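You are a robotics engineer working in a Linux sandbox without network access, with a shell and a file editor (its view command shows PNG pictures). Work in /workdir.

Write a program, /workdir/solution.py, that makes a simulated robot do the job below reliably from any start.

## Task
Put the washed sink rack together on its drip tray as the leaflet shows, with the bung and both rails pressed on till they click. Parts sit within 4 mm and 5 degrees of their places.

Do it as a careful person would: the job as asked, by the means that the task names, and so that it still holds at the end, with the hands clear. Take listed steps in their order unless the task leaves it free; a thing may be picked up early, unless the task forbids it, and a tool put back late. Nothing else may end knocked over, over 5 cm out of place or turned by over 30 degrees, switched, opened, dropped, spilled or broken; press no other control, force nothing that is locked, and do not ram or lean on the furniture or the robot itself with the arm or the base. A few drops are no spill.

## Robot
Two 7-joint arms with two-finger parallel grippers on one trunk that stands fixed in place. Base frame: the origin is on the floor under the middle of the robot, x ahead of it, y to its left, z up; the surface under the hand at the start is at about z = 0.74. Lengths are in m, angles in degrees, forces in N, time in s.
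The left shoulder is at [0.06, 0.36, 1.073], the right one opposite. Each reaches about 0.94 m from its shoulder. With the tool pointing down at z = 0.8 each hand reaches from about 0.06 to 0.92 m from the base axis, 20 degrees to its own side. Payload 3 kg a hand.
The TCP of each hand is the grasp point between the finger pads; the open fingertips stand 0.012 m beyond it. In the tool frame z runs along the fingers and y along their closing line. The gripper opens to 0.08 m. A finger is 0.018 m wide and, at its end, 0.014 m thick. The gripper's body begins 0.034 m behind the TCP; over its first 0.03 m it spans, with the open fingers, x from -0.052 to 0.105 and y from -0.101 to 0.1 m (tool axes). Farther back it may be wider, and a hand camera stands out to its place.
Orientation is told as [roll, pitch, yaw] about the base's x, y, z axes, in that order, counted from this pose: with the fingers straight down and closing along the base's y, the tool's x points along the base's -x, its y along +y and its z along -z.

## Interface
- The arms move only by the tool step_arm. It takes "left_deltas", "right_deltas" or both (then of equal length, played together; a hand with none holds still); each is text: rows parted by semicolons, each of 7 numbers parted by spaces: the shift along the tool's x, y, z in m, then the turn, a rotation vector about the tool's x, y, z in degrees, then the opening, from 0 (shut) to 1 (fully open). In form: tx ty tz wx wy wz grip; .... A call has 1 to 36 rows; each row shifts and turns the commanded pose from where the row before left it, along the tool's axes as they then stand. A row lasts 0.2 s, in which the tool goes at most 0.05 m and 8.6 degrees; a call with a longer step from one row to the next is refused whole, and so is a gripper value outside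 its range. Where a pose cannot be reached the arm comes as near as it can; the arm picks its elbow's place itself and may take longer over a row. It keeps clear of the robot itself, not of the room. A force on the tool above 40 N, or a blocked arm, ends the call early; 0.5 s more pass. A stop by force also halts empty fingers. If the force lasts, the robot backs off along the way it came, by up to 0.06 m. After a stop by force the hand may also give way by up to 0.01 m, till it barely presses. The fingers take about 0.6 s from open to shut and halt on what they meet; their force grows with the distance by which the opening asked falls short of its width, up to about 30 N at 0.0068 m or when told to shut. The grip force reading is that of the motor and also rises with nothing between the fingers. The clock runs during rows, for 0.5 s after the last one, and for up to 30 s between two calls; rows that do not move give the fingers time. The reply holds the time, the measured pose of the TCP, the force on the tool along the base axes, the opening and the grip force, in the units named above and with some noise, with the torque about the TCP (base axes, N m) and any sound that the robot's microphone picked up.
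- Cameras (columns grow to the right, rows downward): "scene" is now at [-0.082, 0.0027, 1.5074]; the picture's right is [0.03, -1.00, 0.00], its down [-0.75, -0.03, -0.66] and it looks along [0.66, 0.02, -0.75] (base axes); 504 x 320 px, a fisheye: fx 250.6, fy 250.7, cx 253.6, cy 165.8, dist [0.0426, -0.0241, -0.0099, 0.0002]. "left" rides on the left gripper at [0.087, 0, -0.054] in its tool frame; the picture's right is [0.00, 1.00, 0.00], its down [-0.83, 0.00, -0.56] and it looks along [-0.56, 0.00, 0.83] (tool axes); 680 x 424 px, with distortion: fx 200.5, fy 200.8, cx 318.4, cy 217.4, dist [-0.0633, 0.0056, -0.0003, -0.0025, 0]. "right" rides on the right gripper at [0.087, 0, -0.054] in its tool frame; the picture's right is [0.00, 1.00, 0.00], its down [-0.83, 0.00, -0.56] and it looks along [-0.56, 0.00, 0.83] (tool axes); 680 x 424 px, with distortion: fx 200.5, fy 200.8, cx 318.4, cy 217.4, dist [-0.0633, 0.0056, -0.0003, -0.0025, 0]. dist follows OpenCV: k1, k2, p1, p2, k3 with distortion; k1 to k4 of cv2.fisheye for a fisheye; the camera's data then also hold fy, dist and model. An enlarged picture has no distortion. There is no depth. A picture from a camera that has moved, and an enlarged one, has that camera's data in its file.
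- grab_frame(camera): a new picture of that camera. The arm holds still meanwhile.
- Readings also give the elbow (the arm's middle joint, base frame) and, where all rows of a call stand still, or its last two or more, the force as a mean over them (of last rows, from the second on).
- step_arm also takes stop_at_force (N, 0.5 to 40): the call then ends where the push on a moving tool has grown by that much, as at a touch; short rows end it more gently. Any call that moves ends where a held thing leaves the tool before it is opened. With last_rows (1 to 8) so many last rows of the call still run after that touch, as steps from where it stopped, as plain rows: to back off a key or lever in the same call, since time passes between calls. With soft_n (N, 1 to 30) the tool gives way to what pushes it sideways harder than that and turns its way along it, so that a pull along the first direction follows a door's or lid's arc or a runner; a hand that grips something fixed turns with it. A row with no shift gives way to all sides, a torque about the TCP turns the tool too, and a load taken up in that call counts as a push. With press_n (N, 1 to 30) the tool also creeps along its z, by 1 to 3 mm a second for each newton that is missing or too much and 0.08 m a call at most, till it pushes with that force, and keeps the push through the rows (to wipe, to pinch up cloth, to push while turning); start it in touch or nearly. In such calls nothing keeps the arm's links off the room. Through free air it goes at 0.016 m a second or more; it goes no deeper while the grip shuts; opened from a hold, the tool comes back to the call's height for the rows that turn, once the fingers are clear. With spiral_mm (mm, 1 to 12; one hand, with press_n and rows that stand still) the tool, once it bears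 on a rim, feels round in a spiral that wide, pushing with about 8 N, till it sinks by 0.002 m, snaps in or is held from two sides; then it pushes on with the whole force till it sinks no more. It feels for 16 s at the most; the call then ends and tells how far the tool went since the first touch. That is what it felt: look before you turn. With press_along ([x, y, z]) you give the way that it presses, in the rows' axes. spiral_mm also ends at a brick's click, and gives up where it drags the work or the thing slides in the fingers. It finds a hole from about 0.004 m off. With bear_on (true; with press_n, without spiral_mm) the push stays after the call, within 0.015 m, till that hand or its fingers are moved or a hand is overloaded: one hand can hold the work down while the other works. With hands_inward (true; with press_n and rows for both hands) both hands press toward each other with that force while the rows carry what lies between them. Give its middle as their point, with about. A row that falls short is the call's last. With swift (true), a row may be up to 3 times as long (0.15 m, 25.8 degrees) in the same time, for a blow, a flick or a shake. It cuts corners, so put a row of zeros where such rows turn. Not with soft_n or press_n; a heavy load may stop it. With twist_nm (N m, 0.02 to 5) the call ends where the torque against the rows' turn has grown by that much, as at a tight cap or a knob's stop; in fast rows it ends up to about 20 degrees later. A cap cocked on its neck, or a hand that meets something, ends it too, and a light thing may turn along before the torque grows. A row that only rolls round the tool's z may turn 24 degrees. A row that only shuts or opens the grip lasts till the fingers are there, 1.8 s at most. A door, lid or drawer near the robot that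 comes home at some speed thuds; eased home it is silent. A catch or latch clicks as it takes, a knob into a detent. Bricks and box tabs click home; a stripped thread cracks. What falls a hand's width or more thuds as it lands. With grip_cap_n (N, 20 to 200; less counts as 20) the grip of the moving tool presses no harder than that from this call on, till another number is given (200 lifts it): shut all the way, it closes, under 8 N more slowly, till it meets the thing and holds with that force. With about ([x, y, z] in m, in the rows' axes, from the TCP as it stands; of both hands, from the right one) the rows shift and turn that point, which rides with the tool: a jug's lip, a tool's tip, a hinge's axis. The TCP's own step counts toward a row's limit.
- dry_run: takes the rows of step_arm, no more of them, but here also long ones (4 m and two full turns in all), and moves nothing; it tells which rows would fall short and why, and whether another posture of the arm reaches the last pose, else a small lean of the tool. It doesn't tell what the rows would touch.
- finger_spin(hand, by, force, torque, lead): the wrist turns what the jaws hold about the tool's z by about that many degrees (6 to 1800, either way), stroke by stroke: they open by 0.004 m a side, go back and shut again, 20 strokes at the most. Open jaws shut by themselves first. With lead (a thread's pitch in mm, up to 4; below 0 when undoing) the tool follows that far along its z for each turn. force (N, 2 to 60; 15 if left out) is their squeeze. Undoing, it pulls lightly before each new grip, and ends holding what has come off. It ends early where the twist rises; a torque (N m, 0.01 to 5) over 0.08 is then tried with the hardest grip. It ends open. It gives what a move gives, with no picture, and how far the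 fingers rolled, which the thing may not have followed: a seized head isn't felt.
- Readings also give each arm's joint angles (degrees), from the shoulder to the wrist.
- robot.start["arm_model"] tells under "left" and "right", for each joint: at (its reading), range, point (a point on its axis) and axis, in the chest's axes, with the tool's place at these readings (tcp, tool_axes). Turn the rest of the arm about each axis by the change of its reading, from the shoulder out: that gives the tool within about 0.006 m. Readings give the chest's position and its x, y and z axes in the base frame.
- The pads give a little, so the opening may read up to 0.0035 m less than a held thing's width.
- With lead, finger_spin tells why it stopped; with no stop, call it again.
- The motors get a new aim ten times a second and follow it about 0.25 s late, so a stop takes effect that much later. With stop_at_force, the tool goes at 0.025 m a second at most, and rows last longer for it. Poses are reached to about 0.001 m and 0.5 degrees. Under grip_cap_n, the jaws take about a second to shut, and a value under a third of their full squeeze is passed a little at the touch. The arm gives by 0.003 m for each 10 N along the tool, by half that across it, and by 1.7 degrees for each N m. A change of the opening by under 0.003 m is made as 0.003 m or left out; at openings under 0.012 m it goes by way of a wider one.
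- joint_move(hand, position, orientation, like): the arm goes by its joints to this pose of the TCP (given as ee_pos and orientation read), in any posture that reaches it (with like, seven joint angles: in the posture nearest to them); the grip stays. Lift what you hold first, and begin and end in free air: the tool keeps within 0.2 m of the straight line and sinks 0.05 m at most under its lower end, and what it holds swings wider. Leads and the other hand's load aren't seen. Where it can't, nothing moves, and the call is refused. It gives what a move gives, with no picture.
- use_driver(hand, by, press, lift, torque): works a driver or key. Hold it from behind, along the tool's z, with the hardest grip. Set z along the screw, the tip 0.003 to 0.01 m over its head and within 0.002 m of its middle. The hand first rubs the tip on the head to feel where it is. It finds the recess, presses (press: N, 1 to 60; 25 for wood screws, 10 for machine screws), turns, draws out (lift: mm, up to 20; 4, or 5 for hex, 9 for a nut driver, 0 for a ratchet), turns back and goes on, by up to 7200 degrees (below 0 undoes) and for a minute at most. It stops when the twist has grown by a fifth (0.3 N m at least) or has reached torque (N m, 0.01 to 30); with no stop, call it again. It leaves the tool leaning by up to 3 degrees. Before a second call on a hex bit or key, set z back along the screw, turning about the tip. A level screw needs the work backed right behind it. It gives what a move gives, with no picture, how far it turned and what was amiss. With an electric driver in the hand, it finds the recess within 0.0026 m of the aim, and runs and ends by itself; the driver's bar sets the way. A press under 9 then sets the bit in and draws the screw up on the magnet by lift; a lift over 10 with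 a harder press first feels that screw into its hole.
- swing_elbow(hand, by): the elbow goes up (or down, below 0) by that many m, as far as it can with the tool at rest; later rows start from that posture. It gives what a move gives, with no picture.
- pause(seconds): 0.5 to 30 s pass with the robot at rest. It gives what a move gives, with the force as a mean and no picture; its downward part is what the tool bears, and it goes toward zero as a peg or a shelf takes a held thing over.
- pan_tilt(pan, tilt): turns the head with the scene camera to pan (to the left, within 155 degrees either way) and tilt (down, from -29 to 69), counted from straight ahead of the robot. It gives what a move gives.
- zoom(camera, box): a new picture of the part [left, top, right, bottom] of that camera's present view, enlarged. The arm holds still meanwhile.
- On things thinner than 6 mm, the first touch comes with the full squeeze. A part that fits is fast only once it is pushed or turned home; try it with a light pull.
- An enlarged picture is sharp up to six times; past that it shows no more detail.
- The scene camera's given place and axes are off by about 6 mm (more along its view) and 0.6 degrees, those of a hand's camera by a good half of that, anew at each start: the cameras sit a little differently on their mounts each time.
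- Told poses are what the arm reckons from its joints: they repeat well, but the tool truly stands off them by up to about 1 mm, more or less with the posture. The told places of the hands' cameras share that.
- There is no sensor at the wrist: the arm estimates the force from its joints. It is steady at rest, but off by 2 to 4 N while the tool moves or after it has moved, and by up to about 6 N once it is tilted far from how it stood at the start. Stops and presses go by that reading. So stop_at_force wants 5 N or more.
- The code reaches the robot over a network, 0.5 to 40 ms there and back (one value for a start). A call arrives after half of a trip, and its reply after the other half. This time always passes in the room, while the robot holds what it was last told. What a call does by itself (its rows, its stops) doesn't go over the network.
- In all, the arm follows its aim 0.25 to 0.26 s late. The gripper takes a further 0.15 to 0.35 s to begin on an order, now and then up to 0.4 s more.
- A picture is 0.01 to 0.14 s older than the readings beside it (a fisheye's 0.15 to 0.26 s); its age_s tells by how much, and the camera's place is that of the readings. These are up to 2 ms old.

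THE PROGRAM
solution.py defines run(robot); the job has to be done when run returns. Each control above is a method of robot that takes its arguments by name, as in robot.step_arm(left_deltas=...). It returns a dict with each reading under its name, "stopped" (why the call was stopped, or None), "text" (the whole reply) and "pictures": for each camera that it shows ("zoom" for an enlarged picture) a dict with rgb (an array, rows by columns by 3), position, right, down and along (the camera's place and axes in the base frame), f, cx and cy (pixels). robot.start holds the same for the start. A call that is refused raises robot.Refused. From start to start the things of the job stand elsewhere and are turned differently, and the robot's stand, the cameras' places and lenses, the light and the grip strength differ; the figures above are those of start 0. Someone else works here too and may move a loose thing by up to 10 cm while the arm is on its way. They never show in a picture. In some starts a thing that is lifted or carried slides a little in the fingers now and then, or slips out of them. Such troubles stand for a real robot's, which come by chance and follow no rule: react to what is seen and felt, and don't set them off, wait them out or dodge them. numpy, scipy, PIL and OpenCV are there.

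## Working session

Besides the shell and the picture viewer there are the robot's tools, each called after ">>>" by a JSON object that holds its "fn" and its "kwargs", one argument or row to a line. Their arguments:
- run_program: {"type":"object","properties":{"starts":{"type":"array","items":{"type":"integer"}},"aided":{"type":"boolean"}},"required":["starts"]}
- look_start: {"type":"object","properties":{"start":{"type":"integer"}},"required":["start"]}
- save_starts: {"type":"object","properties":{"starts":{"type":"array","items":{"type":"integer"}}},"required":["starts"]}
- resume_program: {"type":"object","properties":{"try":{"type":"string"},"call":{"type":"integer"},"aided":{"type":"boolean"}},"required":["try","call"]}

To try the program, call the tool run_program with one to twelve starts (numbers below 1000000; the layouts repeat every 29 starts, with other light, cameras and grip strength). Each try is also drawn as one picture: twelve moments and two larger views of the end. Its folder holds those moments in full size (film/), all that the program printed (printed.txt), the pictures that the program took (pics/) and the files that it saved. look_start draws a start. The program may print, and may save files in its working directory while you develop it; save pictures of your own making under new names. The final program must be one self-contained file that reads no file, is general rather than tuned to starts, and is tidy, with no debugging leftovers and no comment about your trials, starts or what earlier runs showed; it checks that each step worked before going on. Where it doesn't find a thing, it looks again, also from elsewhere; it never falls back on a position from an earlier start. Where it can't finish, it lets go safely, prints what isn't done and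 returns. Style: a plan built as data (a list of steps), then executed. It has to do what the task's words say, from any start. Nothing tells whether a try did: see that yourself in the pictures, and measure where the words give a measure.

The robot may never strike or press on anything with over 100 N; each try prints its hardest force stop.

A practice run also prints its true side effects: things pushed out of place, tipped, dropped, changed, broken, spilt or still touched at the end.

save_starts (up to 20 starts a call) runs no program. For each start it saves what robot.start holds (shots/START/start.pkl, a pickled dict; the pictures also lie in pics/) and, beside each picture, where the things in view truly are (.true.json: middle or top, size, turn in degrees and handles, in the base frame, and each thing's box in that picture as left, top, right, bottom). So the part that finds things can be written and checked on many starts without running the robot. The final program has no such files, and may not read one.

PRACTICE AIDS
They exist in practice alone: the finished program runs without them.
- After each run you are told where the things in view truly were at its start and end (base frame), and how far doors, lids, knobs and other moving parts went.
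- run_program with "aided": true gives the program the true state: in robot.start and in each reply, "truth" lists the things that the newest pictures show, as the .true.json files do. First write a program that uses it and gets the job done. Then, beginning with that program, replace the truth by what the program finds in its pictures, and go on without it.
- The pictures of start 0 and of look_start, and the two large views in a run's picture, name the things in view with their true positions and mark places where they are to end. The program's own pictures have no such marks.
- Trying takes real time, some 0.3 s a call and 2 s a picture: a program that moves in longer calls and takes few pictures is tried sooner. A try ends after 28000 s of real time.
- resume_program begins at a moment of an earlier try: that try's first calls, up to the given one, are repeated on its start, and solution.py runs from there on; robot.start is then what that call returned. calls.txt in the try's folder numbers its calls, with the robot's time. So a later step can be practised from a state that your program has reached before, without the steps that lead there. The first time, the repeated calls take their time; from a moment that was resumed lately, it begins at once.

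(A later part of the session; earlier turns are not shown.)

View /workdir/pics/m.png

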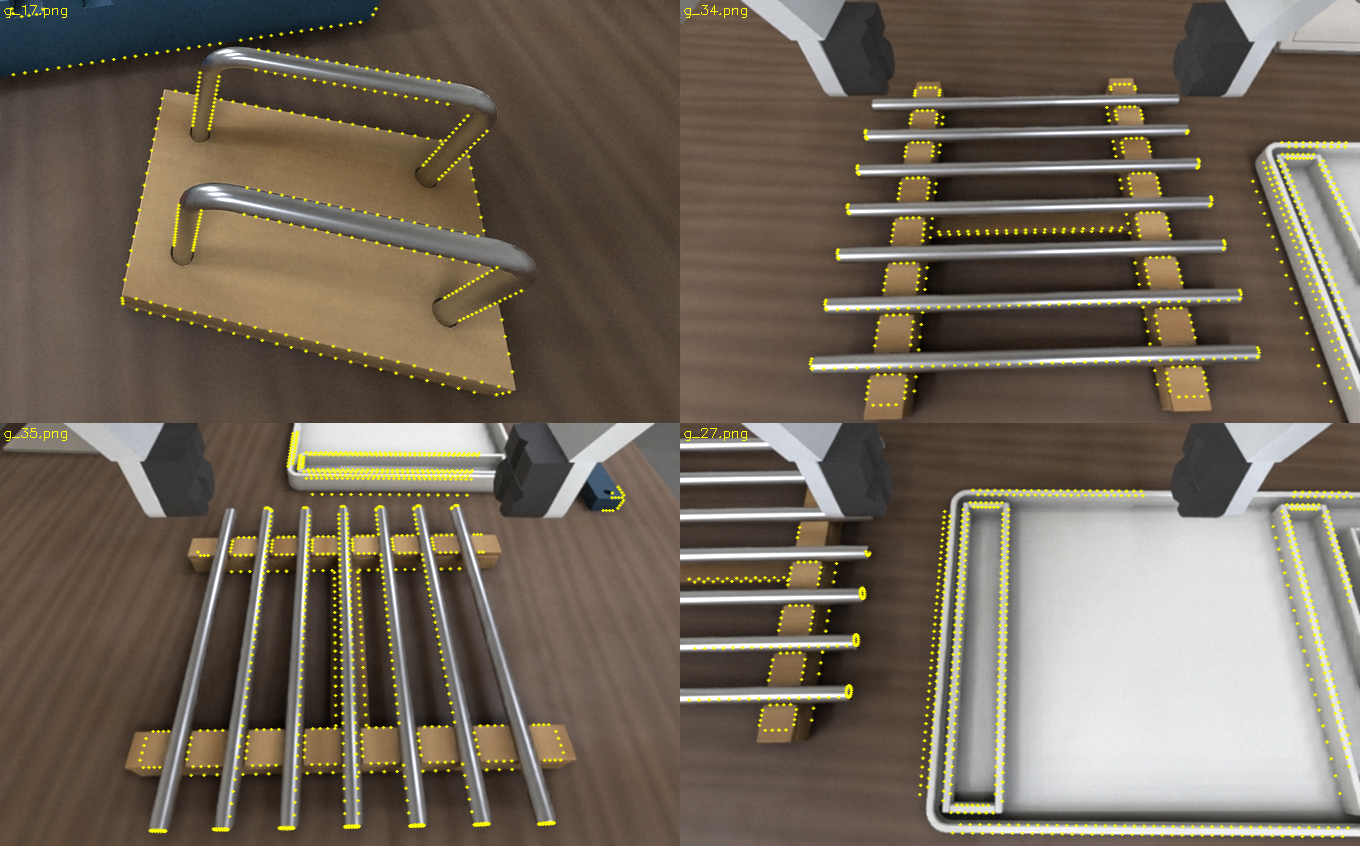

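```bash
cd /workdir; mkdir -p src; cat > src/a_poses.py <<'E'
"""Puts the sink rack together on its drip tray, in the leaflet's order.

Every part has a small solid model. The hand cameras find the parts by colour and
locate them by fitting the models' edges; a part is located once more in the fingers,
together with its seat, just before it goes in. Lengths are in mm, angles in degrees,
and a pose is a 4x4 matrix in the robot's base frame.
"""
import itertools
from dataclasses import dataclass, field

import cv2
import numpy as np
from scipy.optimize import least_squares
from scipy.spatial.transform import Rotation

# ---------------------------------------------------------------------------- poses

X, Y, Z = np.eye(3)
NONE = np.zeros(3)
inv = np.linalg.inv
norm = np.linalg.norm


def twist(six):
    """The pose with this shift and rotation vector."""
    pose = np.eye(4)
    pose[:3, :3] = cv2.Rodrigues(np.radians(np.asarray(six[3:], float)))[0]
    pose[:3, 3] = six[:3]
    return pose


def untwist(pose):
    return np.r_[pose[:3, 3], Rotation.from_matrix(pose[:3, :3]).as_rotvec(degrees=True)]


def shift(x=0.0, y=0.0, z=0.0):
    return twist([x, y, z, 0, 0, 0])


def spin(axis, degrees, about=NONE):
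    return shift(*about) @ twist([0, 0, 0, *(axis * degrees)]) @ shift(*np.negative(about))


def moved(pose, points):
    return np.asarray(points) @ pose[:3, :3].T + pose[:3, 3]


def unit(vectors):
    return vectors / np.maximum(norm(vectors, axis=-1, keepdims=True), 1e-9)


def heading(pose):
    return np.degrees(np.arctan2(pose[1, 0], pose[0, 0]))


def spread_out(points, count):
    """Indices of `count` points that lie far from each other."""
    chosen, gap = [], norm(points - points.mean(0), axis=1)
    for _ in range(min(count, len(points))):
        chosen.append(gap.argmax())
        to_new = norm(points - points[chosen[-1]], axis=1)
        gap = to_new if len(chosen) == 1 else np.minimum(gap, to_new)
    return np.array(chosen)


def box_gaps(points, boxes):
    """Signed distance from each point to each box (rows of low corner, high corner)."""
    over = np.maximum(boxes[:, :3] - points[:, None], points[:, None] - boxes[:, 3:])
    return norm(np.maximum(over, 0), axis=2) + np.minimum(over.max(2), 0)


def behind_boxes(points, eye, boxes, pose, grow):
    """Which points the boxes, grown a little and placed at `pose`, hide from `eye`."""
    local = moved(inv(pose), points)
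    ray = moved(inv(pose), eye) - local
    ray[np.abs(ray) < 1e-6] = 1e-6
    low = (boxes[:, :3] - grow - local[:, None]) / ray[:, None]
    high = (boxes[:, 3:] + grow - local[:, None]) / ray[:, None]
    enter, leave = np.minimum(low, high).max(2), np.maximum(low, high).min(2)
    return ((enter < leave) & (leave > 0) & (enter < 1)).any(1)


DOWN = spin(Y, 180)
HALF_TURN = spin(Z, 180)
E
cat > src/b_shapes.py <<'E'

# --------------------------------------------------------------------------- shapes
# A shape's origin is the middle of its foot (a rod's: of its axis), x runs along it.

TABLE = 740.0
TRAY_FLOOR, POCKET_TOP = 4.0, 15.6
LEFT_POCKET, RIGHT_POCKET = (0, 148), (0, -82.05)
HOLDER_POCKET, DRAIN = (45, -139.1), (-60, -139.1)
END_HEIGHT, NOTCH_PITCH, NOTCH_DEPTH, NOTCH_BACK = 50.0, 26.0, 11.0, 6.5
RAIL_HEIGHT, ROD_HALF, ROD_RADIUS = 14.0, 121.0, 5.0
REST_PITCH, BLOCK_PITCH = 32.0, 40.0


class Shape:
    """Edges that a camera can see, and boxes that hide things and take up room."""

    def __init__(self, colour, spacing=3.0):
        self.colour, self.spacing = colour, spacing
        self.rows, self.boxes = [], []

    def line(self, start, end, face, other_face, radius=0.0):
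        """An edge between two faces, given by their normals."""
        start, way = np.array(start, float), np.subtract(end, start)
        count = max(2, int(norm(way) / self.spacing))
        for share in (np.arange(count) + 1) / (count + 1):
            self.rows.append(np.r_[start + share * way, unit(way), face, other_face, radius])

    def tube(self, start, end, radius):
        """The two outlines of a cylinder."""
        for side in (1, -1):
            self.line(start, end, NONE, NONE, side * radius)

    def ring(self, centre, radius, cap, outward, axis=Z, count=24):
        """A round edge; `cap` and `outward` give the signs of its two faces' normals."""
        for angle in np.arange(count) * 2 * np.pi / count:
            spoke = np.cos(angle) * Y + np.sin(angle) * np.cross(axis, Y)
            self.rows.append(np.r_[centre + radius * spoke, np.cross(axis, spoke),
                                   cap * axis, outward * spoke, 0])

    def frame(self, centre, half_x, half_y, cap, outward, corner=0.0):
        """A level rectangle of edges."""
        for side in (1, -1):
            for along, across, length, width in ((X, Y, half_x, half_y), (Y, X, half_y, half_x)):
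                middle, arm = centre + side * width * across, (length - corner) * along
                self.line(middle - arm, middle + arm, cap * Z, outward * side * across)

    def posts(self, half_x, half_y, top):
        for i, j in itertools.product((1, -1), repeat=2):
            self.line((i * half_x, j * half_y, 0), (i * half_x, j * half_y, top), i * X, j * Y)

    def box(self, xs, ys, zs):
        self.boxes.append([min(xs), min(ys), min(zs), max(xs), max(ys), max(zs)])

    def block(self, half_x, half_y, top):
        self.frame(top * Z, half_x, half_y, 1, 1)
        self.frame(NONE, half_x, half_y, -1, 1)
        self.posts(half_x, half_y, top)
        self.box((-half_x, half_x), (-half_y, half_y), (0, top))

    def pocket(self, centre, half_x, half_y, wall, top, corner=1.0):
        """Four walls round an opening."""
        x, y = centre
        self.frame(np.r_[x, y, top], half_x, half_y, 1, -1, corner)
        self.frame(np.r_[x, y, top], half_x + wall, half_y + wall, 1, 1, corner)
        for side in (1, -1):
            self.box((x + side * half_x, x + side * (half_x + wall)), (y - half_y, y + half_y), (0, top))
            self.box((x - half_x, x + half_x), (y + side * half_y, y + side * (half_y + wall)), (0, top))

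    def finish(self):
        rows, self.boxes = np.array(self.rows), np.array(self.boxes, float)
        self.points, self.tangents, self.radii = rows[:, :3], rows[:, 3:6], rows[:, 12]
        self.faces = rows[:, 6:12].reshape(-1, 2, 3)
        clouds = []
        for box in self.boxes:
            axes = [np.linspace(a, b, 2 + int((b - a) / (5 if b - a < 260 else 10)))
                    for a, b in zip(box[:3], box[3:])]
            clouds.append(np.stack(np.meshgrid(*axes), -1).reshape(-1, 3))
        cloud = np.concatenate(clouds)
        self.cloud = cloud[box_gaps(cloud, self.boxes).min(1) > -0.01]
        self.low, self.high = self.cloud.min(0), self.cloud.max(0)
        self.middle = (self.low + self.high) / 2
        self.corners = np.array(list(itertools.product(*zip(self.low, self.high))))
        inner = self.cloud - np.clip((self.cloud - self.middle) * 0.3, -3, 3)
        self.probes = inner[spread_out(inner, 28)]
        return self


def tray_shape():
    shape = Shape("white", 5)
    shape.pocket((0, 0), 108.05, 173.05, 4.05, 17.5, corner=14)
    shape.box((-108, 108), (-173, 173), (0, TRAY_FLOOR))
    shape.spacing = 4
    shape.pocket(LEFT_POCKET, 98.65, 12.6, 3.8, POCKET_TOP)
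    shape.pocket(RIGHT_POCKET, 98.65, 12.6, 3.8, POCKET_TOP)
    shape.pocket(HOLDER_POCKET, 35.6, 25.6, 2.85, POCKET_TOP)
    shape.ring(np.r_[DRAIN, POCKET_TOP], 14, 1, 1)
    shape.ring(np.r_[DRAIN, POCKET_TOP], 9.4, 1, -1)
    shape.box(np.add(DRAIN[0], (-10, 10)), np.add(DRAIN[1], (-10, 10)), (0, POCKET_TOP))
    return shape


def end_shape():
    """Its notches are open toward +y."""
    shape, top, floor = Shape("blue"), END_HEIGHT - 0.3, END_HEIGHT - NOTCH_DEPTH
    length, side, back = 97.9, 11.9, -NOTCH_BACK
    shape.frame(NONE, length, side, -1, 1)
    shape.posts(length, side, top)
    shape.line((-length, -side, top), (length, -side, top), Z, -Y)
    shape.box((-length, length), (-side, side), (0, floor))
    shape.box((-length, length), (-side, back), (floor, top))
    cuts = [-length, *(i * NOTCH_PITCH + half for i in range(-3, 4) for half in (-5.5, 5.5)), length]
    for a, b in zip(cuts[::2], cuts[1::2]):
        shape.line((a, side, top), (b, side, top), Z, Y)
        shape.box((a, b), (-side, side), (floor, top))
    for a, b in zip(cuts[1::2], cuts[2::2]):
        shape.line((a, back, top), (b, back, top), Z, Y)
        shape.line((a, side, floor), (b, side, floor), Z, Y)
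        for x, face in ((a, X), (b, -X)):
            shape.line((x, back, top), (x, side, top), Z, face)
            shape.line((x, side, floor), (x, side, top), Y, face)
    for way in (1, -1):
        shape.line((way * length, -side, top), (way * length, side, top), Z, way * X)
        shape.tube((way * 91, 0, top), (way * 91, 0, top + 8), 3.35)
        shape.ring(np.r_[way * 91, 0, top], 3.35, 0, 1, count=12)
        shape.box((way * 88.6, way * 93.4), (-2.4, 2.4), (top, top + 10))
    return shape


def rail_shape():
    shape = Shape("blue")
    shape.block(100, 12.03, RAIL_HEIGHT)
    for x, radius in ((91, 3.7), (-91, 3.7), (39, 3.33), (-39, 3.33)):
        shape.ring(np.r_[x, 0, RAIL_HEIGHT], radius, 1, 0, count=20)
    return shape


def holder_shape():
    shape = Shape("blue")
    shape.pocket((0, 0), 32, 22, 3, 89.2, corner=5)
    shape.frame(NONE, 35, 25, -1, 1, corner=5)
    shape.box((-32, 32), (-22, 22), (0, 3))
    for i, j in itertools.product((1, -1), repeat=2):
        shape.tube((i * 30, j * 20, 2), (i * 30, j * 20, 86), 5)
    return shape


def divider_shape():
    shape = Shape("white")
    shape.block(31, 1.6, 104.2)
    shape.block(1.6, 21.1, 77.3)
    return shape


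def bung_shape():
    shape = Shape("red", 1.5)
    shape.ring(25 * Z, 11, 1, 0, count=32)
    shape.ring(22.8 * Z, 13, 1, 1, count=32)
    shape.ring(8.7 * Z, 13, -1, 1, count=32)
    shape.ring(0.5 * Z, 8.7, -1, 1)
    shape.tube(8.7 * Z, 22.8 * Z, 13)
    shape.tube(1 * Z, 8 * Z, 8.85)
    for half_x, half_y in ((12, 5), (9.2, 9.2), (5, 12)):
        shape.box((-half_x, half_x), (-half_y, half_y), (8.7, 24.5))
    shape.box((-6, 6), (-6, 6), (0, 8.7))
    return shape


def hoop_shape():
    shape = Shape("steel", 2)
    shape.tube((-29, 0, 65), (29, 0, 65), 2.97)
    shape.box((-35, 35), (-2.1, 2.1), (62.9, 67.1))
    for way in (1, -1):
        shape.tube((way * 39, 0, 1), (way * 39, 0, 55), 2.97)
        shape.box((way * 36.9, way * 41.1), (-2.1, 2.1), (0, 61))
    return shape


def rod_shape():
    shape = Shape("steel")
    shape.tube(-ROD_HALF * X, ROD_HALF * X, ROD_RADIUS)
    for way in (1, -1):
        shape.ring(way * (ROD_HALF - 0.2) * X, ROD_RADIUS, way, 1, axis=X, count=32)
    for half_y, half_z in ((4.6, 1.9), (1.9, 4.6)):
        shape.box((-ROD_HALF, ROD_HALF), (-half_y, half_y), (-half_z, half_z))
    return shape


def block_shape():
    """The wooden block that the hoops stand in."""
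    shape = Shape("wood")
    shape.block(55, 35, 15.5)
    return shape


def rest_shape():
    """The notched wooden rest that the rods lie on."""
    shape = Shape("wood", 4)
    cuts = [-124, *(i * REST_PITCH + half for i in range(-3, 4) for half in (-5.4, 5.4)), 124]
    for y in (80, -80):
        shape.frame(y * Y, 124, 10, 0, 1)
        shape.box((-124, 124), (y - 10, y + 10), (0, 14))
        for a, b in zip(cuts[::2], cuts[1::2]):
            shape.frame(np.r_[(a + b) / 2, y, 18.7], (b - a) / 2, 10, 1, 1)
            shape.box((a, b), (y - 10, y + 10), (14, 18.7))
    shape.box((-10, 10), (-70, 70), (0, 5.5))
    return shape


def leaflet_shape():
    shape = Shape("white", 6)
    shape.line((0, -210, 0), (0, 210, 0), -X, NONE)
    for y in (210, -210):
        shape.line((0, y, 0), (0, y, 200), -X, NONE)
    shape.box((0, 2), (-210, 210), (0, 270))
    return shape


SHAPES = {make.__name__.removesuffix("_shape"): make().finish() for make in (
    tray_shape, end_shape, rail_shape, holder_shape, divider_shape, bung_shape,
    hoop_shape, rod_shape, block_shape, rest_shape, leaflet_shape)}

HAND_BODY = np.array([
    [-20, -100, -48, 20, 100, -35], [-30, -102, -112, 30, 102, -48], [-62, -62, -280, 62, 62, -112],
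    [-55, -18, -88, -28, 18, -46], [72, -14, -88, 110, 14, -50], [25, -6, -105, 75, 6, -66]], float)


def finger_boxes(opening):
    """The room that the fingers take up, in the tool's frame."""
    boxes = []
    for half_x, inner, outer, low, high in ((9, 0, 14.3, -9, 11), (11, 4, 20, -17, -9), (12.5, 8, 25.5, -35, -17)):
        boxes.append([-half_x, opening / 2 + inner, low, half_x, opening / 2 + outer, high])
        boxes.append([-half_x, -opening / 2 - outer, low, half_x, -opening / 2 - inner, high])
    return np.array(boxes)


@dataclass(eq=False)
class Thing:
    kind: str
    pose: np.ndarray
    seat: str = None

    @property
    def shape(self):
        return SHAPES[self.kind]

    @property
    def middle(self):
        return moved(self.pose, self.shape.middle)

    @property
    def corners(self):
        return moved(self.pose, self.shape.corners)

    @property
    def cloud(self):
        return moved(self.pose, self.shape.cloud)
E
cat > src/c_seeing.py <<'E'

# --------------------------------------------------------------------------- seeing

class Picture:
    """An undistorted picture of a hand's camera."""

    def __init__(self, shot, arm):
        self.rgb = cv2.GaussianBlur(shot["rgb"].astype(np.float32), (0, 0), 0.9)
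        self.focus, self.centre = shot["f"], np.array([shot["cx"], shot["cy"]])
        self.size = np.array(self.rgb.shape[1::-1])
        self.arm, self.tool, self.opening = arm, arm.pose, arm.opening
        self.maps = {}

    @property
    def camera(self):
        return self.tool @ self.arm.mount

    def pixels(self, points):
        local = moved(inv(self.camera), points)
        return self.centre + self.focus * local[..., :2] / np.maximum(local[..., 2:], 1.0)

    def inside(self, pixels, margin=0):
        return ((pixels >= margin) & (pixels <= self.size - 1 - margin)).all(-1)

    def lookup(self, image, points, outside, *channel):
        pixels = self.pixels(points)
        column, row = np.moveaxis(np.clip(pixels + 0.5, 0, self.size - 1).astype(int), -1, 0)
        return np.where(self.inside(pixels), image[(row, column, *channel)], outside)

    def behind_hand(self, points):
        boxes = np.r_[HAND_BODY[:1], finger_boxes(self.opening)]
        return behind_boxes(points, self.camera[:3, 3], boxes, self.tool, 2.5)

    def hand_mask(self):
        mask = np.zeros(self.rgb.shape[:2], np.uint8)
        for box in np.r_[HAND_BODY[:1], finger_boxes(self.opening)]:
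            corners = list(itertools.product(*zip(box[:3] - 2, box[3:] + 2)))
            outline = self.pixels(moved(self.tool, corners)).astype(np.int32)
            cv2.fillConvexPoly(mask, cv2.convexHull(outline), 1)
        return mask > 0

    def tint(self, colour):
        """How well each pixel fits a colour, judged against the table's; 0.5 on the hand."""
        if colour not in self.maps:
            logs = np.log((self.rgb + 6) / (self.arm.table_colour + 6))
            red, blue, light = logs[..., 0] - logs[..., 1], logs[..., 2] - logs[..., 1], logs[..., 1]
            cold = blue - red
            margins = {"blue": [(cold - 0.8) / 0.1],
                       "red": [(red - 0.35) / 0.06],
                       "wood": [(-cold - 0.12) / 0.04, (0.3 - red) / 0.05, (light - 0.05) / 0.1],
                       "white": [(cold - 0.18) / 0.04, (0.8 - cold) / 0.06, (light - 0.2) / 0.1],
                       "steel": [(cold - 0.2) / 0.05, (0.8 - cold) / 0.06]}[colour]
            fits = 0.5 + 0.5 * np.tanh(np.min(margins, axis=0))
            self.maps[colour] = np.where(self.hand_mask(), 0.5, fits).astype(np.float32)
        return self.maps[colour]

    def edge_map(self, blur):
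        """Nearness to an edge, for eight directions of it."""
        if blur not in self.maps:
            slope_x, slope_y = (cv2.Sobel(self.rgb, -1, *order) / 8 for order in ((1, 0), (0, 1)))
            whole, layers = np.sqrt((slope_x ** 2 + slope_y ** 2).sum(2)), []
            disc = cv2.getStructuringElement(cv2.MORPH_ELLIPSE, (2 * blur - 1,) * 2)
            for angle in np.arange(8) * np.pi / 8:
                slope = norm(slope_y * np.cos(angle) - slope_x * np.sin(angle), axis=2)
                strength = (slope / (whole + 1e-3)) ** 6 * slope ** 2 / (slope ** 2 + (4 * np.median(whole)) ** 2)
                layers.append(cv2.GaussianBlur(cv2.dilate(strength, disc), (0, 0), blur / 2))
            self.maps[blur] = np.dstack(layers)
        return self.maps[blur]


def model_edges(thing, picture, others):
    """The thing's edge points that the picture should show, and the way across each."""
    shape, eye, turn = thing.shape, picture.camera[:3, 3], thing.pose[:3, :3]
    points, along = moved(thing.pose, shape.points), shape.tangents @ turn.T
    across = np.cross(along, points - eye)
    apart = np.maximum(norm(across, axis=1), 2 * np.abs(shape.radii) + 1e-6)
    across = unit(across)
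    points = points + across * (shape.radii / np.sqrt(1 - (shape.radii / apart) ** 2))[:, None]
    sight = unit(eye - points)
    facing = ((shape.faces @ turn.T) * sight[:, None]).sum(2).max(1) > 0.1
    seen = (facing | (shape.radii != 0)) & picture.inside(picture.pixels(points), 5)
    seen &= np.abs((along * sight).sum(1)) < 0.96
    seen[seen] = ~picture.behind_hand(points[seen])
    for other in [thing] + [other for other in others if other is not thing]:
        if seen.any():
            grow = -0.3 if other is thing else 0.7
            bounds = np.r_[other.shape.low, other.shape.high][None]
            near = seen.copy()
            near[seen] = behind_boxes(points[seen], eye, bounds, other.pose, 1)
            seen[near] = ~behind_boxes(points[near], eye, other.shape.boxes, other.pose, grow)
    return points[seen], along[seen], across[seen]


def edge_offers(picture, points, along, across, reach):
    """For each point the strongest edges within `reach` across it: offsets, weights, mm per pixel."""
    pixels = picture.pixels(points)
    tangent = unit(picture.pixels(points + 0.1 * along) - pixels)
    normal = tangent[:, ::-1] * (1, -1)
    scale = ((picture.pixels(points + 0.1 * across) - pixels) * normal).sum(1) / 0.1
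    normal, scale = normal * np.sign(scale)[:, None], np.abs(scale)
    span = np.minimum(reach * scale + 2, 90)
    steps = int(np.clip(2 * span.max(), 8, 70))
    ticks = np.arange(-steps, steps + 1) * (span / steps)[:, None]
    profile = 0
    for aside in (-2, -1, 0, 1, 2):
        at = pixels[:, None] + ticks[..., None] * normal[:, None] + aside * tangent[:, None]
        profile = profile + cv2.remap(picture.rgb, at.astype(np.float32), None, cv2.INTER_CUBIC,
                                      borderMode=cv2.BORDER_REPLICATE) / 5
    tick = (span / steps)[:, None]
    slope = norm(profile[:, 2:] - profile[:, :-2], axis=2) / (2 * tick)
    before, peak, after = slope[:, :-2], slope[:, 1:-1], slope[:, 2:]
    where = ticks[:, 2:-2] + tick * (before - after) / (2 * np.minimum(before - 2 * peak + after, -1e-6))
    floor = np.clip(3 * np.quantile(slope, 0.25), 1.2, 3.0)
    weight = np.where((peak > before) & (peak >= after), peak ** 2 / (peak ** 2 + (1.3 * floor) ** 2), 0)
    weight *= (peak > floor) * (0.7 + 0.3 * peak / peak.max(1, keepdims=True).clip(1e-6))
    best = np.argsort(-weight, axis=1)[:, :8]
    return np.take_along_axis(where, best, 1) / scale[:, None], np.take_along_axis(weight, best, 1), 1 / scale


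@dataclass
class Fit:
    """A pose, the share of the model's edges that the pictures bear out, and how firmly."""
    pose: np.ndarray
    support: float = 0.0
    count: int = 0
    firmness: np.ndarray = field(default_factory=lambda: np.zeros((6, 6)))


def best_shift(slopes, offsets, weights, spread, reach):
    """Searches all over `spread` for the move that puts the most points on edges."""
    random = np.random.default_rng(0)
    some = random.permutation(len(slopes))[:400]
    slopes, offsets, weights = slopes[some], offsets[some], weights[some]
    grid, rows = np.linspace(-reach, reach, 121), np.arange(len(some))
    travel = np.sqrt((slopes ** 2).mean(0)) + 1e-9
    moves = random.uniform(-2.2, 2.2, (4000, 6)) * spread
    moves[0] = 0
    for blur in np.geomspace(max(reach / 7, 0.5), 0.3, 5):
        table = (weights[..., None] * np.exp(-0.5 * ((grid - offsets[..., None]) / blur) ** 2)).max(1)
        table[:, [0, -1]] = 0
        cells = np.clip((moves @ slopes.T + reach) * 60 / reach + 0.5, 0, 120).astype(int)
        scores = table[rows, cells].mean(1) - 0.004 * ((moves / spread) ** 2).sum(1)
        best = moves[np.argsort(-scores)[:60]]
        noise = random.normal(size=(1440, 6)) * np.minimum(0.5 * blur / travel, 0.5 * spread)
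        moves = np.r_[best, np.repeat(best, 24, axis=0) + noise]
    return best[0]


def fit(thing, pictures, spread, others=(), about=None):
    """Fits the thing's edges to the pictures, from a pose that is off by about `spread`.

    `spread` holds three shifts and three turns in the frame `about` (the thing's own if not given).
    """
    about = thing.pose if about is None else about
    spread = np.maximum(spread, 1e-3)
    swing = np.radians(spread[3:].max()) * norm(thing.corners - about[:3, 3], axis=1).max()
    move, result = np.zeros(6), Fit(thing.pose)
    rest = [other for other in others if other is not thing]
    wide = np.clip(2.5 * np.hypot(spread[:3].max(), swing), 2, 16)
    for stage, reach in enumerate((wide, 2.0, 1.2)):
        trial, parts = Thing(thing.kind, about @ twist(move) @ inv(about) @ thing.pose), []
        for picture in pictures:
            points, along, across = model_edges(trial, picture, rest)
            if len(points):
                way = across @ about[:3, :3]
                slopes = np.c_[way, np.radians(np.cross(moved(inv(about), points) - move[:3], way))]
                parts.append((slopes, *edge_offers(picture, points, along, across, reach)))
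        if sum(len(part[0]) for part in parts) < 12:
            return Fit(thing.pose)
        slopes, offsets, weights, pixel = map(np.concatenate, zip(*parts))
        if stage == 0:
            move = best_shift(slopes, offsets, weights, spread, reach)
            continue
        step = np.zeros(6)
        for blur in (0.6, 0.5, 0.4, 0.3) if stage == 1 else (0.35, 0.3, 0.25, 0.25):
            blur = np.hypot(blur, 0.45 * pixel)
            near = weights * np.exp(-0.5 * ((offsets - (slopes @ step)[:, None]) / blur[:, None]) ** 2)
            total = near.sum(1) + 1e-9
            trust = total / (total + 0.25) / (1.0 + (2 * pixel) ** 2)
            firmness = (slopes.T * trust) @ slopes
            pull = (slopes.T * trust) @ ((near * offsets).sum(1) / total)
            step = np.linalg.solve(firmness + np.diag(spread ** -2.0), pull - move / spread ** 2)
        move = move + step
        result = Fit(about @ twist(move) @ inv(about) @ thing.pose, np.minimum(total, 1).mean(), len(total), firmness)
    return result


def colour_share(thing, pictures, others=()):
    """How much of the thing's place shows its colour, where nothing else is in the way."""
    shares = []
    for picture in pictures:
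        points = moved(thing.pose, thing.shape.probes)
        seen = picture.inside(picture.pixels(points)) & ~picture.behind_hand(points)
        for other in others:
            if other is not thing:
                seen &= ~behind_boxes(points, picture.camera[:3, 3], other.shape.boxes, other.pose, 0)
        shares.extend(picture.lookup(picture.tint(thing.shape.colour), points[seen], 0))
    return np.mean(shares) if len(shares) else 0.0


def likely_poses(kind, pictures, area, stance, turns, count):
    """The poses in `area` (x range, y range) that fit the kind's colour and edges best."""
    shape = SHAPES[kind]
    axes = [np.arange(low, high, 4.0) for low, high in area]
    places = np.stack(np.meshgrid(*axes, [0.0]), -1).reshape(-1, 3)
    core = moved(stance, shape.cloud[norm(shape.cloud - shape.middle, axis=1).argmin()])
    stance = shift(-core[0], -core[1]) @ stance
    tints = [cv2.dilate(picture.tint(shape.colour), np.ones((5, 5))) for picture in pictures]
    hits = np.array([picture.lookup(tint, places + core[2] * Z, -1) for picture, tint in zip(pictures, tints)])
    places = places[(hits.max(0) > 0.6) & (np.where(hits < 0, 0.5, hits).mean(0) > 0.4)]
    if not len(places):
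        return []
    poses = np.array([spin(Z, turn) @ stance for turn in turns])
    colour = np.array([np.mean([picture.lookup(picture.tint(shape.colour), places[:, None] + moved(pose, shape.probes),
                                               0.5).mean(1) for picture in pictures], axis=0) for pose in poses])
    order = np.argsort(-colour.ravel())[:5000]
    turn_of, place_of = np.unravel_index(order, colour.shape)
    poses, colour = poses[turn_of], colour.ravel()[order]
    poses[:, :3, 3] += places[place_of]
    some = spread_out(shape.points, 90)
    rotate = poses[:, :3, :3].transpose(0, 2, 1)
    points, along = shape.points[some] @ rotate + poses[:, None, :3, 3], shape.tangents[some] @ rotate
    total, seen = 0, 1e-6
    for picture in pictures:
        sight = picture.camera[:3, 3] - points
        facing = np.max([((shape.faces[some, i] @ rotate) * sight).sum(2) for i in (0, 1)], axis=0) >= 0
        outline = points - unit(np.cross(along, sight)) * shape.radii[some, None]
        way = picture.pixels(outline + along) - picture.pixels(outline)
        direction = np.round(np.arctan2(way[..., 1], way[..., 0]) * 8 / np.pi).astype(int) % 8
        blur = int(np.clip(2.2 * picture.focus / np.median(norm(sight, axis=2)), 2, 8))
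        total = total + (facing * picture.lookup(picture.edge_map(blur), outline, 0.3, direction)).sum(1)
        seen = seen + facing.sum(1)
    chosen, marks = [], shape.probes[:4]
    for index in np.argsort(-(colour + total / seen))[:1500]:
        if all(norm(moved(poses[index], marks) - moved(pose, marks), axis=1).max() > 9 for pose in chosen):
            chosen.append(poses[index])
            if len(chosen) == count:
                break
    return chosen
E
cat > dev/t_see.py <<'E'
import sys,glob,json,time
exec(''.join(open(f'src/{n}.py').read() for n in('a_poses','b_shapes','c_seeing')))
np.set_printoptions(precision=2,suppress=True,linewidth=160)
MOUNT=np.eye(4); MOUNT[:3,:3]=np.array([[0,1,0],[-.8269,0,-.5624],[-.5624,0,.8269]]).T; MOUNT[:3,3]=86.6,0,-53.5
class A: pass
def load(fn,arm):
    j=json.load(open(fn[:-4]+'.json')); j['rgb']=cv2.imread(fn)[:,:,::-1]
    C=np.eye(4); C[:3,:3]=np.array([j['right'],j['down'],j['along']]).T; C[:3,3]=np.array(j['position'])*1000
    arm.pose=C@inv(MOUNT); arm.opening=80; return Picture(j,arm)
if __name__=='__main__':
  import pickle
  for run,pk,n in(('005_start0','fit0',15),('007_start8','fit1',27)):
    M,objs,D,_=pickle.load(open(f'dev/{pk}.pkl','rb'))
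    arms={h:A() for h in M}
    for h,m in M.items(): arms[h].mount=MOUNT@twist(np.r_[m[:3]*1000,np.degrees(m[3:6])])
    pics=[load(f,arms['right' if i<n else 'left']) for i,f in enumerate(sorted(glob.glob(f'runs/{run}/pics/*zoom.png')))]
    things=[Thing(k,shift(*p[:3]*1000)@spin(Z,np.degrees(p[5]))) for k,p in objs]
    for h in arms:
        L=[np.median(p.rgb.reshape(-1,3),0) for p in pics if p.arm is arms[h]]; L=np.array(L); arms[h].table_colour=np.median(L[L[:,0]>1.2*L[:,2]],0); print(h,arms[h].table_colour)
    for t in things[:13]:
        v=[]
        for p in pics:
            P=moved(t.pose,t.shape.probes); ok=p.inside(p.pixels(P))&~p.behind_hand(P)
            for o in things:
                if o is not t: ok&=~behind_boxes(P,p.camera[:3,3],o.shape.boxes,o.pose,1)
            uv=p.pixels(P[ok]).astype(int); l=np.log((p.rgb[uv[:,1],uv[:,0]]+6)/(p.arm.table_colour+6)); v.append(np.c_[l[:,0]-l[:,1],l[:,2]-l[:,0],l[:,1]])
        v=np.concatenate(v); t0=time.time(); f=fit(t,[p for p in pics if p.arm is arms['right']] if t.kind not in('rod','rest') else pics[n:],[2,2,0,0,0,1],things)
        print(t.kind,'red',np.quantile(v[:,0],[.1,.5,.9]),'cold',np.quantile(v[:,1],[.1,.5,.9]),'light',np.quantile(v[:,2],[.1,.5,.9]),'share %.2f'%colour_share(t,pics,things),'fit %.2f'%f.support,f.count,untwist(inv(t.pose)@f.pose)[[0,1,5]],'%.1fs'%(time.time()-t0))
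E
python3 dev/t_see.py
```

```text
left [72.75 58.73 46.58]
right [67.62 50.63 40.07]
tray red [-0.19 -0.18 -0.16] cold [0.28 0.31 0.34] light [0.42 0.88 1.08] share 0.93 fit 0.64 3597 [-2.35 -0.15 -0.04] 0.5s
end red [-0.68 -0.63 -0.56] cold [0.92 1.01 1.11] light [-0.7   0.01  0.33] share 0.94 fit 0.54 1973 [ 0.07 -0.09 -0.06] 0.5s
end red [-0.7  -0.62 -0.47] cold [0.8  0.98 1.12] light [-0.94 -0.06  0.35] share 0.86 fit 0.54 2285 [-0.05  0.22 -0.05] 0.4s
holder red [-0.8  -0.65 -0.48] cold [0.82 1.03 1.24] light [-1.07 -0.19  0.17] share 0.88 fit 0.47 1240 [ 0.04 -0.12  0.05] 0.3s
divider red [-0.21 -0.17 -0.14] cold [0.22 0.28 0.36] light [0.37 0.61 0.9 ] share 0.92 fit 0.54 628 [ 0.18 -0.23 -0.01] 0.2s
bung red [0.63 0.75 0.82] cold [-1.03 -0.89 -0.67] light [-0.57 -0.2   0.05] share 1.00 fit 0.63 308 [-0.38  0.01 -0.  ] 0.3s
rail red [-0.49 -0.42 -0.31] cold [0.57 0.71 0.83] light [-0.69  0.15  0.27] share 0.25 fit 0.82 74 [-0.04  0.02 -0.08] 0.1s
rail red [-0.54 -0.45 -0.3 ] cold [0.57 0.78 0.89] light [-0.61  0.14  0.33] share 0.43 fit 0.65 1003 [0.09 0.19 0.02] 0.2s
hoop red [-0.18 -0.01  0.04] cold [-0.25 -0.08  0.3 ] light [-0.17  0.12  0.47] share 0.31 fit 0.55 570 [ 0.15 -0.16  0.27] 0.4s
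hoop red [-0.17 -0.01  0.03] cold [-0.24 -0.11  0.27] light [-0.18  0.17  0.48] share 0.21 fit 0.55 487 [-0.    0.05  0.3 ] 0.2s
block red [0.   0.03 0.07] cold [-0.33 -0.23 -0.2 ] light [-0.13  0.34  0.59] share 0.80 fit 0.58 931 [ 3.43 -0.1   0.05] 0.3s
rest red [0.   0.05 0.11] cold [-0.36 -0.23 -0.11] light [-1.1  -0.28  0.38] share 0.28 fit 0.49 562 [0.09 0.39 0.  ] 0.1s
rod red [-0.23 -0.16 -0.13] cold [0.26 0.31 0.43] light [0.14 0.39 1.1 ] share 0.94 fit 0.37 285 [-1.04  0.71 -0.25] 0.1s
left [74.81 61.44 51.23]
right [66.86 57.98 48.98]
tray red [-0.18 -0.15 -0.13] cold [0.27 0.31 0.35] light [0.22 0.83 1.1 ] share 0.90 fit 0.73 4410 [ 0.15 -0.25 -0.04] 1.1s
end red [-0.72 -0.62 -0.53] cold [0.94 1.02 1.17] light [-0.55 -0.08  0.38] share 0.94 fit 0.72 1374 [ 0.04 -0.18  0.01] 0.6s
end red [-0.64 -0.58 -0.45] cold [0.81 0.97 1.05] light [-0.58 -0.17  0.38] share 0.88 fit 0.66 1916 [-0.14  0.09 -0.02] 0.3s
holder red [-0.8  -0.58 -0.36] cold [0.71 0.98 1.27] light [-1.08 -0.1   0.38] share 0.79 fit 0.49 824 [0.17 0.27 0.01] 0.2s
divider red [-0.15 -0.13 -0.12] cold [0.25 0.27 0.3 ] light [0.11 0.55 0.93] share 0.84 fit 0.65 508 [0.42 0.08 0.14] 0.2s
bung red [0.64 0.77 0.82] cold [-0.95 -0.83 -0.64] light [-0.61 -0.09  0.05] share 1.00 fit 0.50 687 [ 0.1  -0.02  0.  ] 0.6s
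rail red [-0.42 -0.36 -0.19] cold [0.42 0.7  0.77] light [-1.09  0.22  0.86] share 0.15 fit 0.79 237 [-0.73  0.05 -0.09] 0.1s
rail red [-0.46 -0.4  -0.23] cold [0.5  0.77 0.86] light [-0.7   0.2   0.57] share 0.34 fit 0.69 1263 [ 0.06  0.01 -0.02] 0.3s
hoop red [-0.13  0.03  0.07] cold [-0.25 -0.07  0.3 ] light [-0.13  0.16  0.5 ] share 0.30 fit 0.61 481 [-0.01  0.04 -0.16] 0.6s
hoop red [-0.14  0.    0.05] cold [-0.2  -0.02  0.32] light [-0.09  0.26  0.51] share 0.39 fit 0.75 443 [-0.14 -0.41  0.09] 0.2s
block red [0.03 0.05 0.08] cold [-0.29 -0.21 -0.17] light [0.16 0.47 0.61] share 0.90 fit 0.67 582 [ 0.14 -0.24 -0.01] 0.5s
rest red [0.   0.04 0.08] cold [-0.29 -0.19 -0.05] light [-1.03 -0.19  0.45] share 0.30 fit 0.52 1061 [ 0.2   0.39 -0.03] 0.3s
rod red [-0.19 -0.17 -0.11] cold [0.22 0.33 0.38] light [-0.01  0.46  1.  ] share 0.88 fit 0.39 720 [ 0.04 -1.4  -0.04] 0.2s
```

```bash
cd /workdir; ls -la . src dev runs shots | head -120; wc -l src/*.py dev/*.py
```

```text
.:
total 36
drwxr-xr-x  8 agent agent 4096 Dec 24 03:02 .
drwxr-xr-x 22 root  root  4096 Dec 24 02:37 ..
drwxr-xr-x  2 agent agent 4096 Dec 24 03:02 dev
drwxr-xr-x  2 agent agent 4096 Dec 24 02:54 pics
drwxr-xr-x 10 agent agent 4096 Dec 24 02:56 runs
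drwxr-xr-x 22 agent agent 4096 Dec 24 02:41 shots
-rw-r--r--  1 agent agent 2985 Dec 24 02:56 solution.py
drwxr-xr-x  2 agent agent 4096 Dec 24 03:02 src
drwxr-xr-x  3 agent agent 4096 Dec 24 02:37 start0

dev:
total 72
drwxr-xr-x 2 agent agent  4096 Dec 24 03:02 .
drwxr-xr-x 8 agent agent  4096 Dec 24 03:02 ..
-rw-r--r-- 1 agent agent  2193 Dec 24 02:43 base.py
-rw-r--r-- 1 agent agent   576 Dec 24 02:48 cam.py
-rw-r--r-- 1 agent agent  5266 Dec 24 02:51 fit0.pkl
-rw-r--r-- 1 agent agent  1072 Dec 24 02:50 fit0.py
-rw-r--r-- 1 agent agent  6636 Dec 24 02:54 fit1.pkl
-rw-r--r-- 1 agent agent  2038 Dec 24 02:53 fit1.py
-rw-r--r-- 1 agent agent 12851 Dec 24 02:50 geo.py
-rw-r--r-- 1 agent agent   791 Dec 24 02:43 mont.py
-rw-r--r-- 1 agent agent   799 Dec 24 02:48 ortho.py
-rw-r--r-- 1 agent agent   644 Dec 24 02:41 summ.py
-rw-r--r-- 1 agent agent  2110 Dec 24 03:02 t_see.py

runs:
total 40
drwxr-xr-x 10 agent agent 4096 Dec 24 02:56 .
drwxr-xr-x  8 agent agent 4096 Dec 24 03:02 ..
drwxr-xr-x  3 agent agent 4096 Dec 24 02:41 002_start1
drwxr-xr-x  4 agent agent 4096 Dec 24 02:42 003_start0
drwxr-xr-x  4 agent agent 4096 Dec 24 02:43 004_start0
drwxr-xr-x  4 agent agent 4096 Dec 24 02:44 005_start0
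drwxr-xr-x  4 agent agent 4096 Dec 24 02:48 006_start8
drwxr-xr-x  4 agent agent 4096 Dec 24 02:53 007_start8
drwxr-xr-x  4 agent agent 4096 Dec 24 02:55 008_start8
drwxr-xr-x  4 agent agent 4096 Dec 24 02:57 009_start8

shots:
total 88
drwxr-xr-x 22 agent agent 4096 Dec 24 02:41 .
drwxr-xr-x  8 agent agent 4096 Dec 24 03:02 ..
drwxr-xr-x  3 agent agent 4096 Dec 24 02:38 0
drwxr-xr-x  3 agent agent 4096 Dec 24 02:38 1
drwxr-xr-x  3 agent agent 4096 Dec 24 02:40 10
drwxr-xr-x  3 agent agent 4096 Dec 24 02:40 11
drwxr-xr-x  3 agent agent 4096 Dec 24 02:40 12
drwxr-xr-x  3 agent agent 4096 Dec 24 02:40 13
drwxr-xr-x  3 agent agent 4096 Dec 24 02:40 14
drwxr-xr-x  3 agent agent 4096 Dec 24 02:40 15
drwxr-xr-x  3 agent agent 4096 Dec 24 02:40 16
drwxr-xr-x  3 agent agent 4096 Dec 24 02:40 17
drwxr-xr-x  3 agent agent 4096 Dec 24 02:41 18
drwxr-xr-x  3 agent agent 4096 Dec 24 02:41 19
drwxr-xr-x  3 agent agent 4096 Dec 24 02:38 2
drwxr-xr-x  3 agent agent 4096 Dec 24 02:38 3
drwxr-xr-x  3 agent agent 4096 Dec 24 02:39 4
drwxr-xr-x  3 agent agent 4096 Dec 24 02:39 5
drwxr-xr-x  3 agent agent 4096 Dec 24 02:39 6
drwxr-xr-x  3 agent agent 4096 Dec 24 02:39 7
drwxr-xr-x  3 agent agent 4096 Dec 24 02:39 8
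drwxr-xr-x  3 agent agent 4096 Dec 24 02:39 9

src:
total 40
drwxr-xr-x 2 agent agent  4096 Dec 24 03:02 .
drwxr-xr-x 8 agent agent  4096 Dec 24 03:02 ..
-rw-r--r-- 1 agent agent  2767 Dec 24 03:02 a_poses.py
-rw-r--r-- 1 agent agent 10326 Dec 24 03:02 b_shapes.py
-rw-r--r-- 1 agent agent 13046 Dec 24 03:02 c_seeing.py
   84 src/a_poses.py
  256 src/b_shapes.py
  239 src/c_seeing.py
   48 dev/base.py
   12 dev/cam.py
   13 dev/fit0.py
   25 dev/fit1.py
  200 dev/geo.py
   19 dev/mont.py
   14 dev/ortho.py
   15 dev/summ.py
   28 dev/t_see.py
  953 total
```

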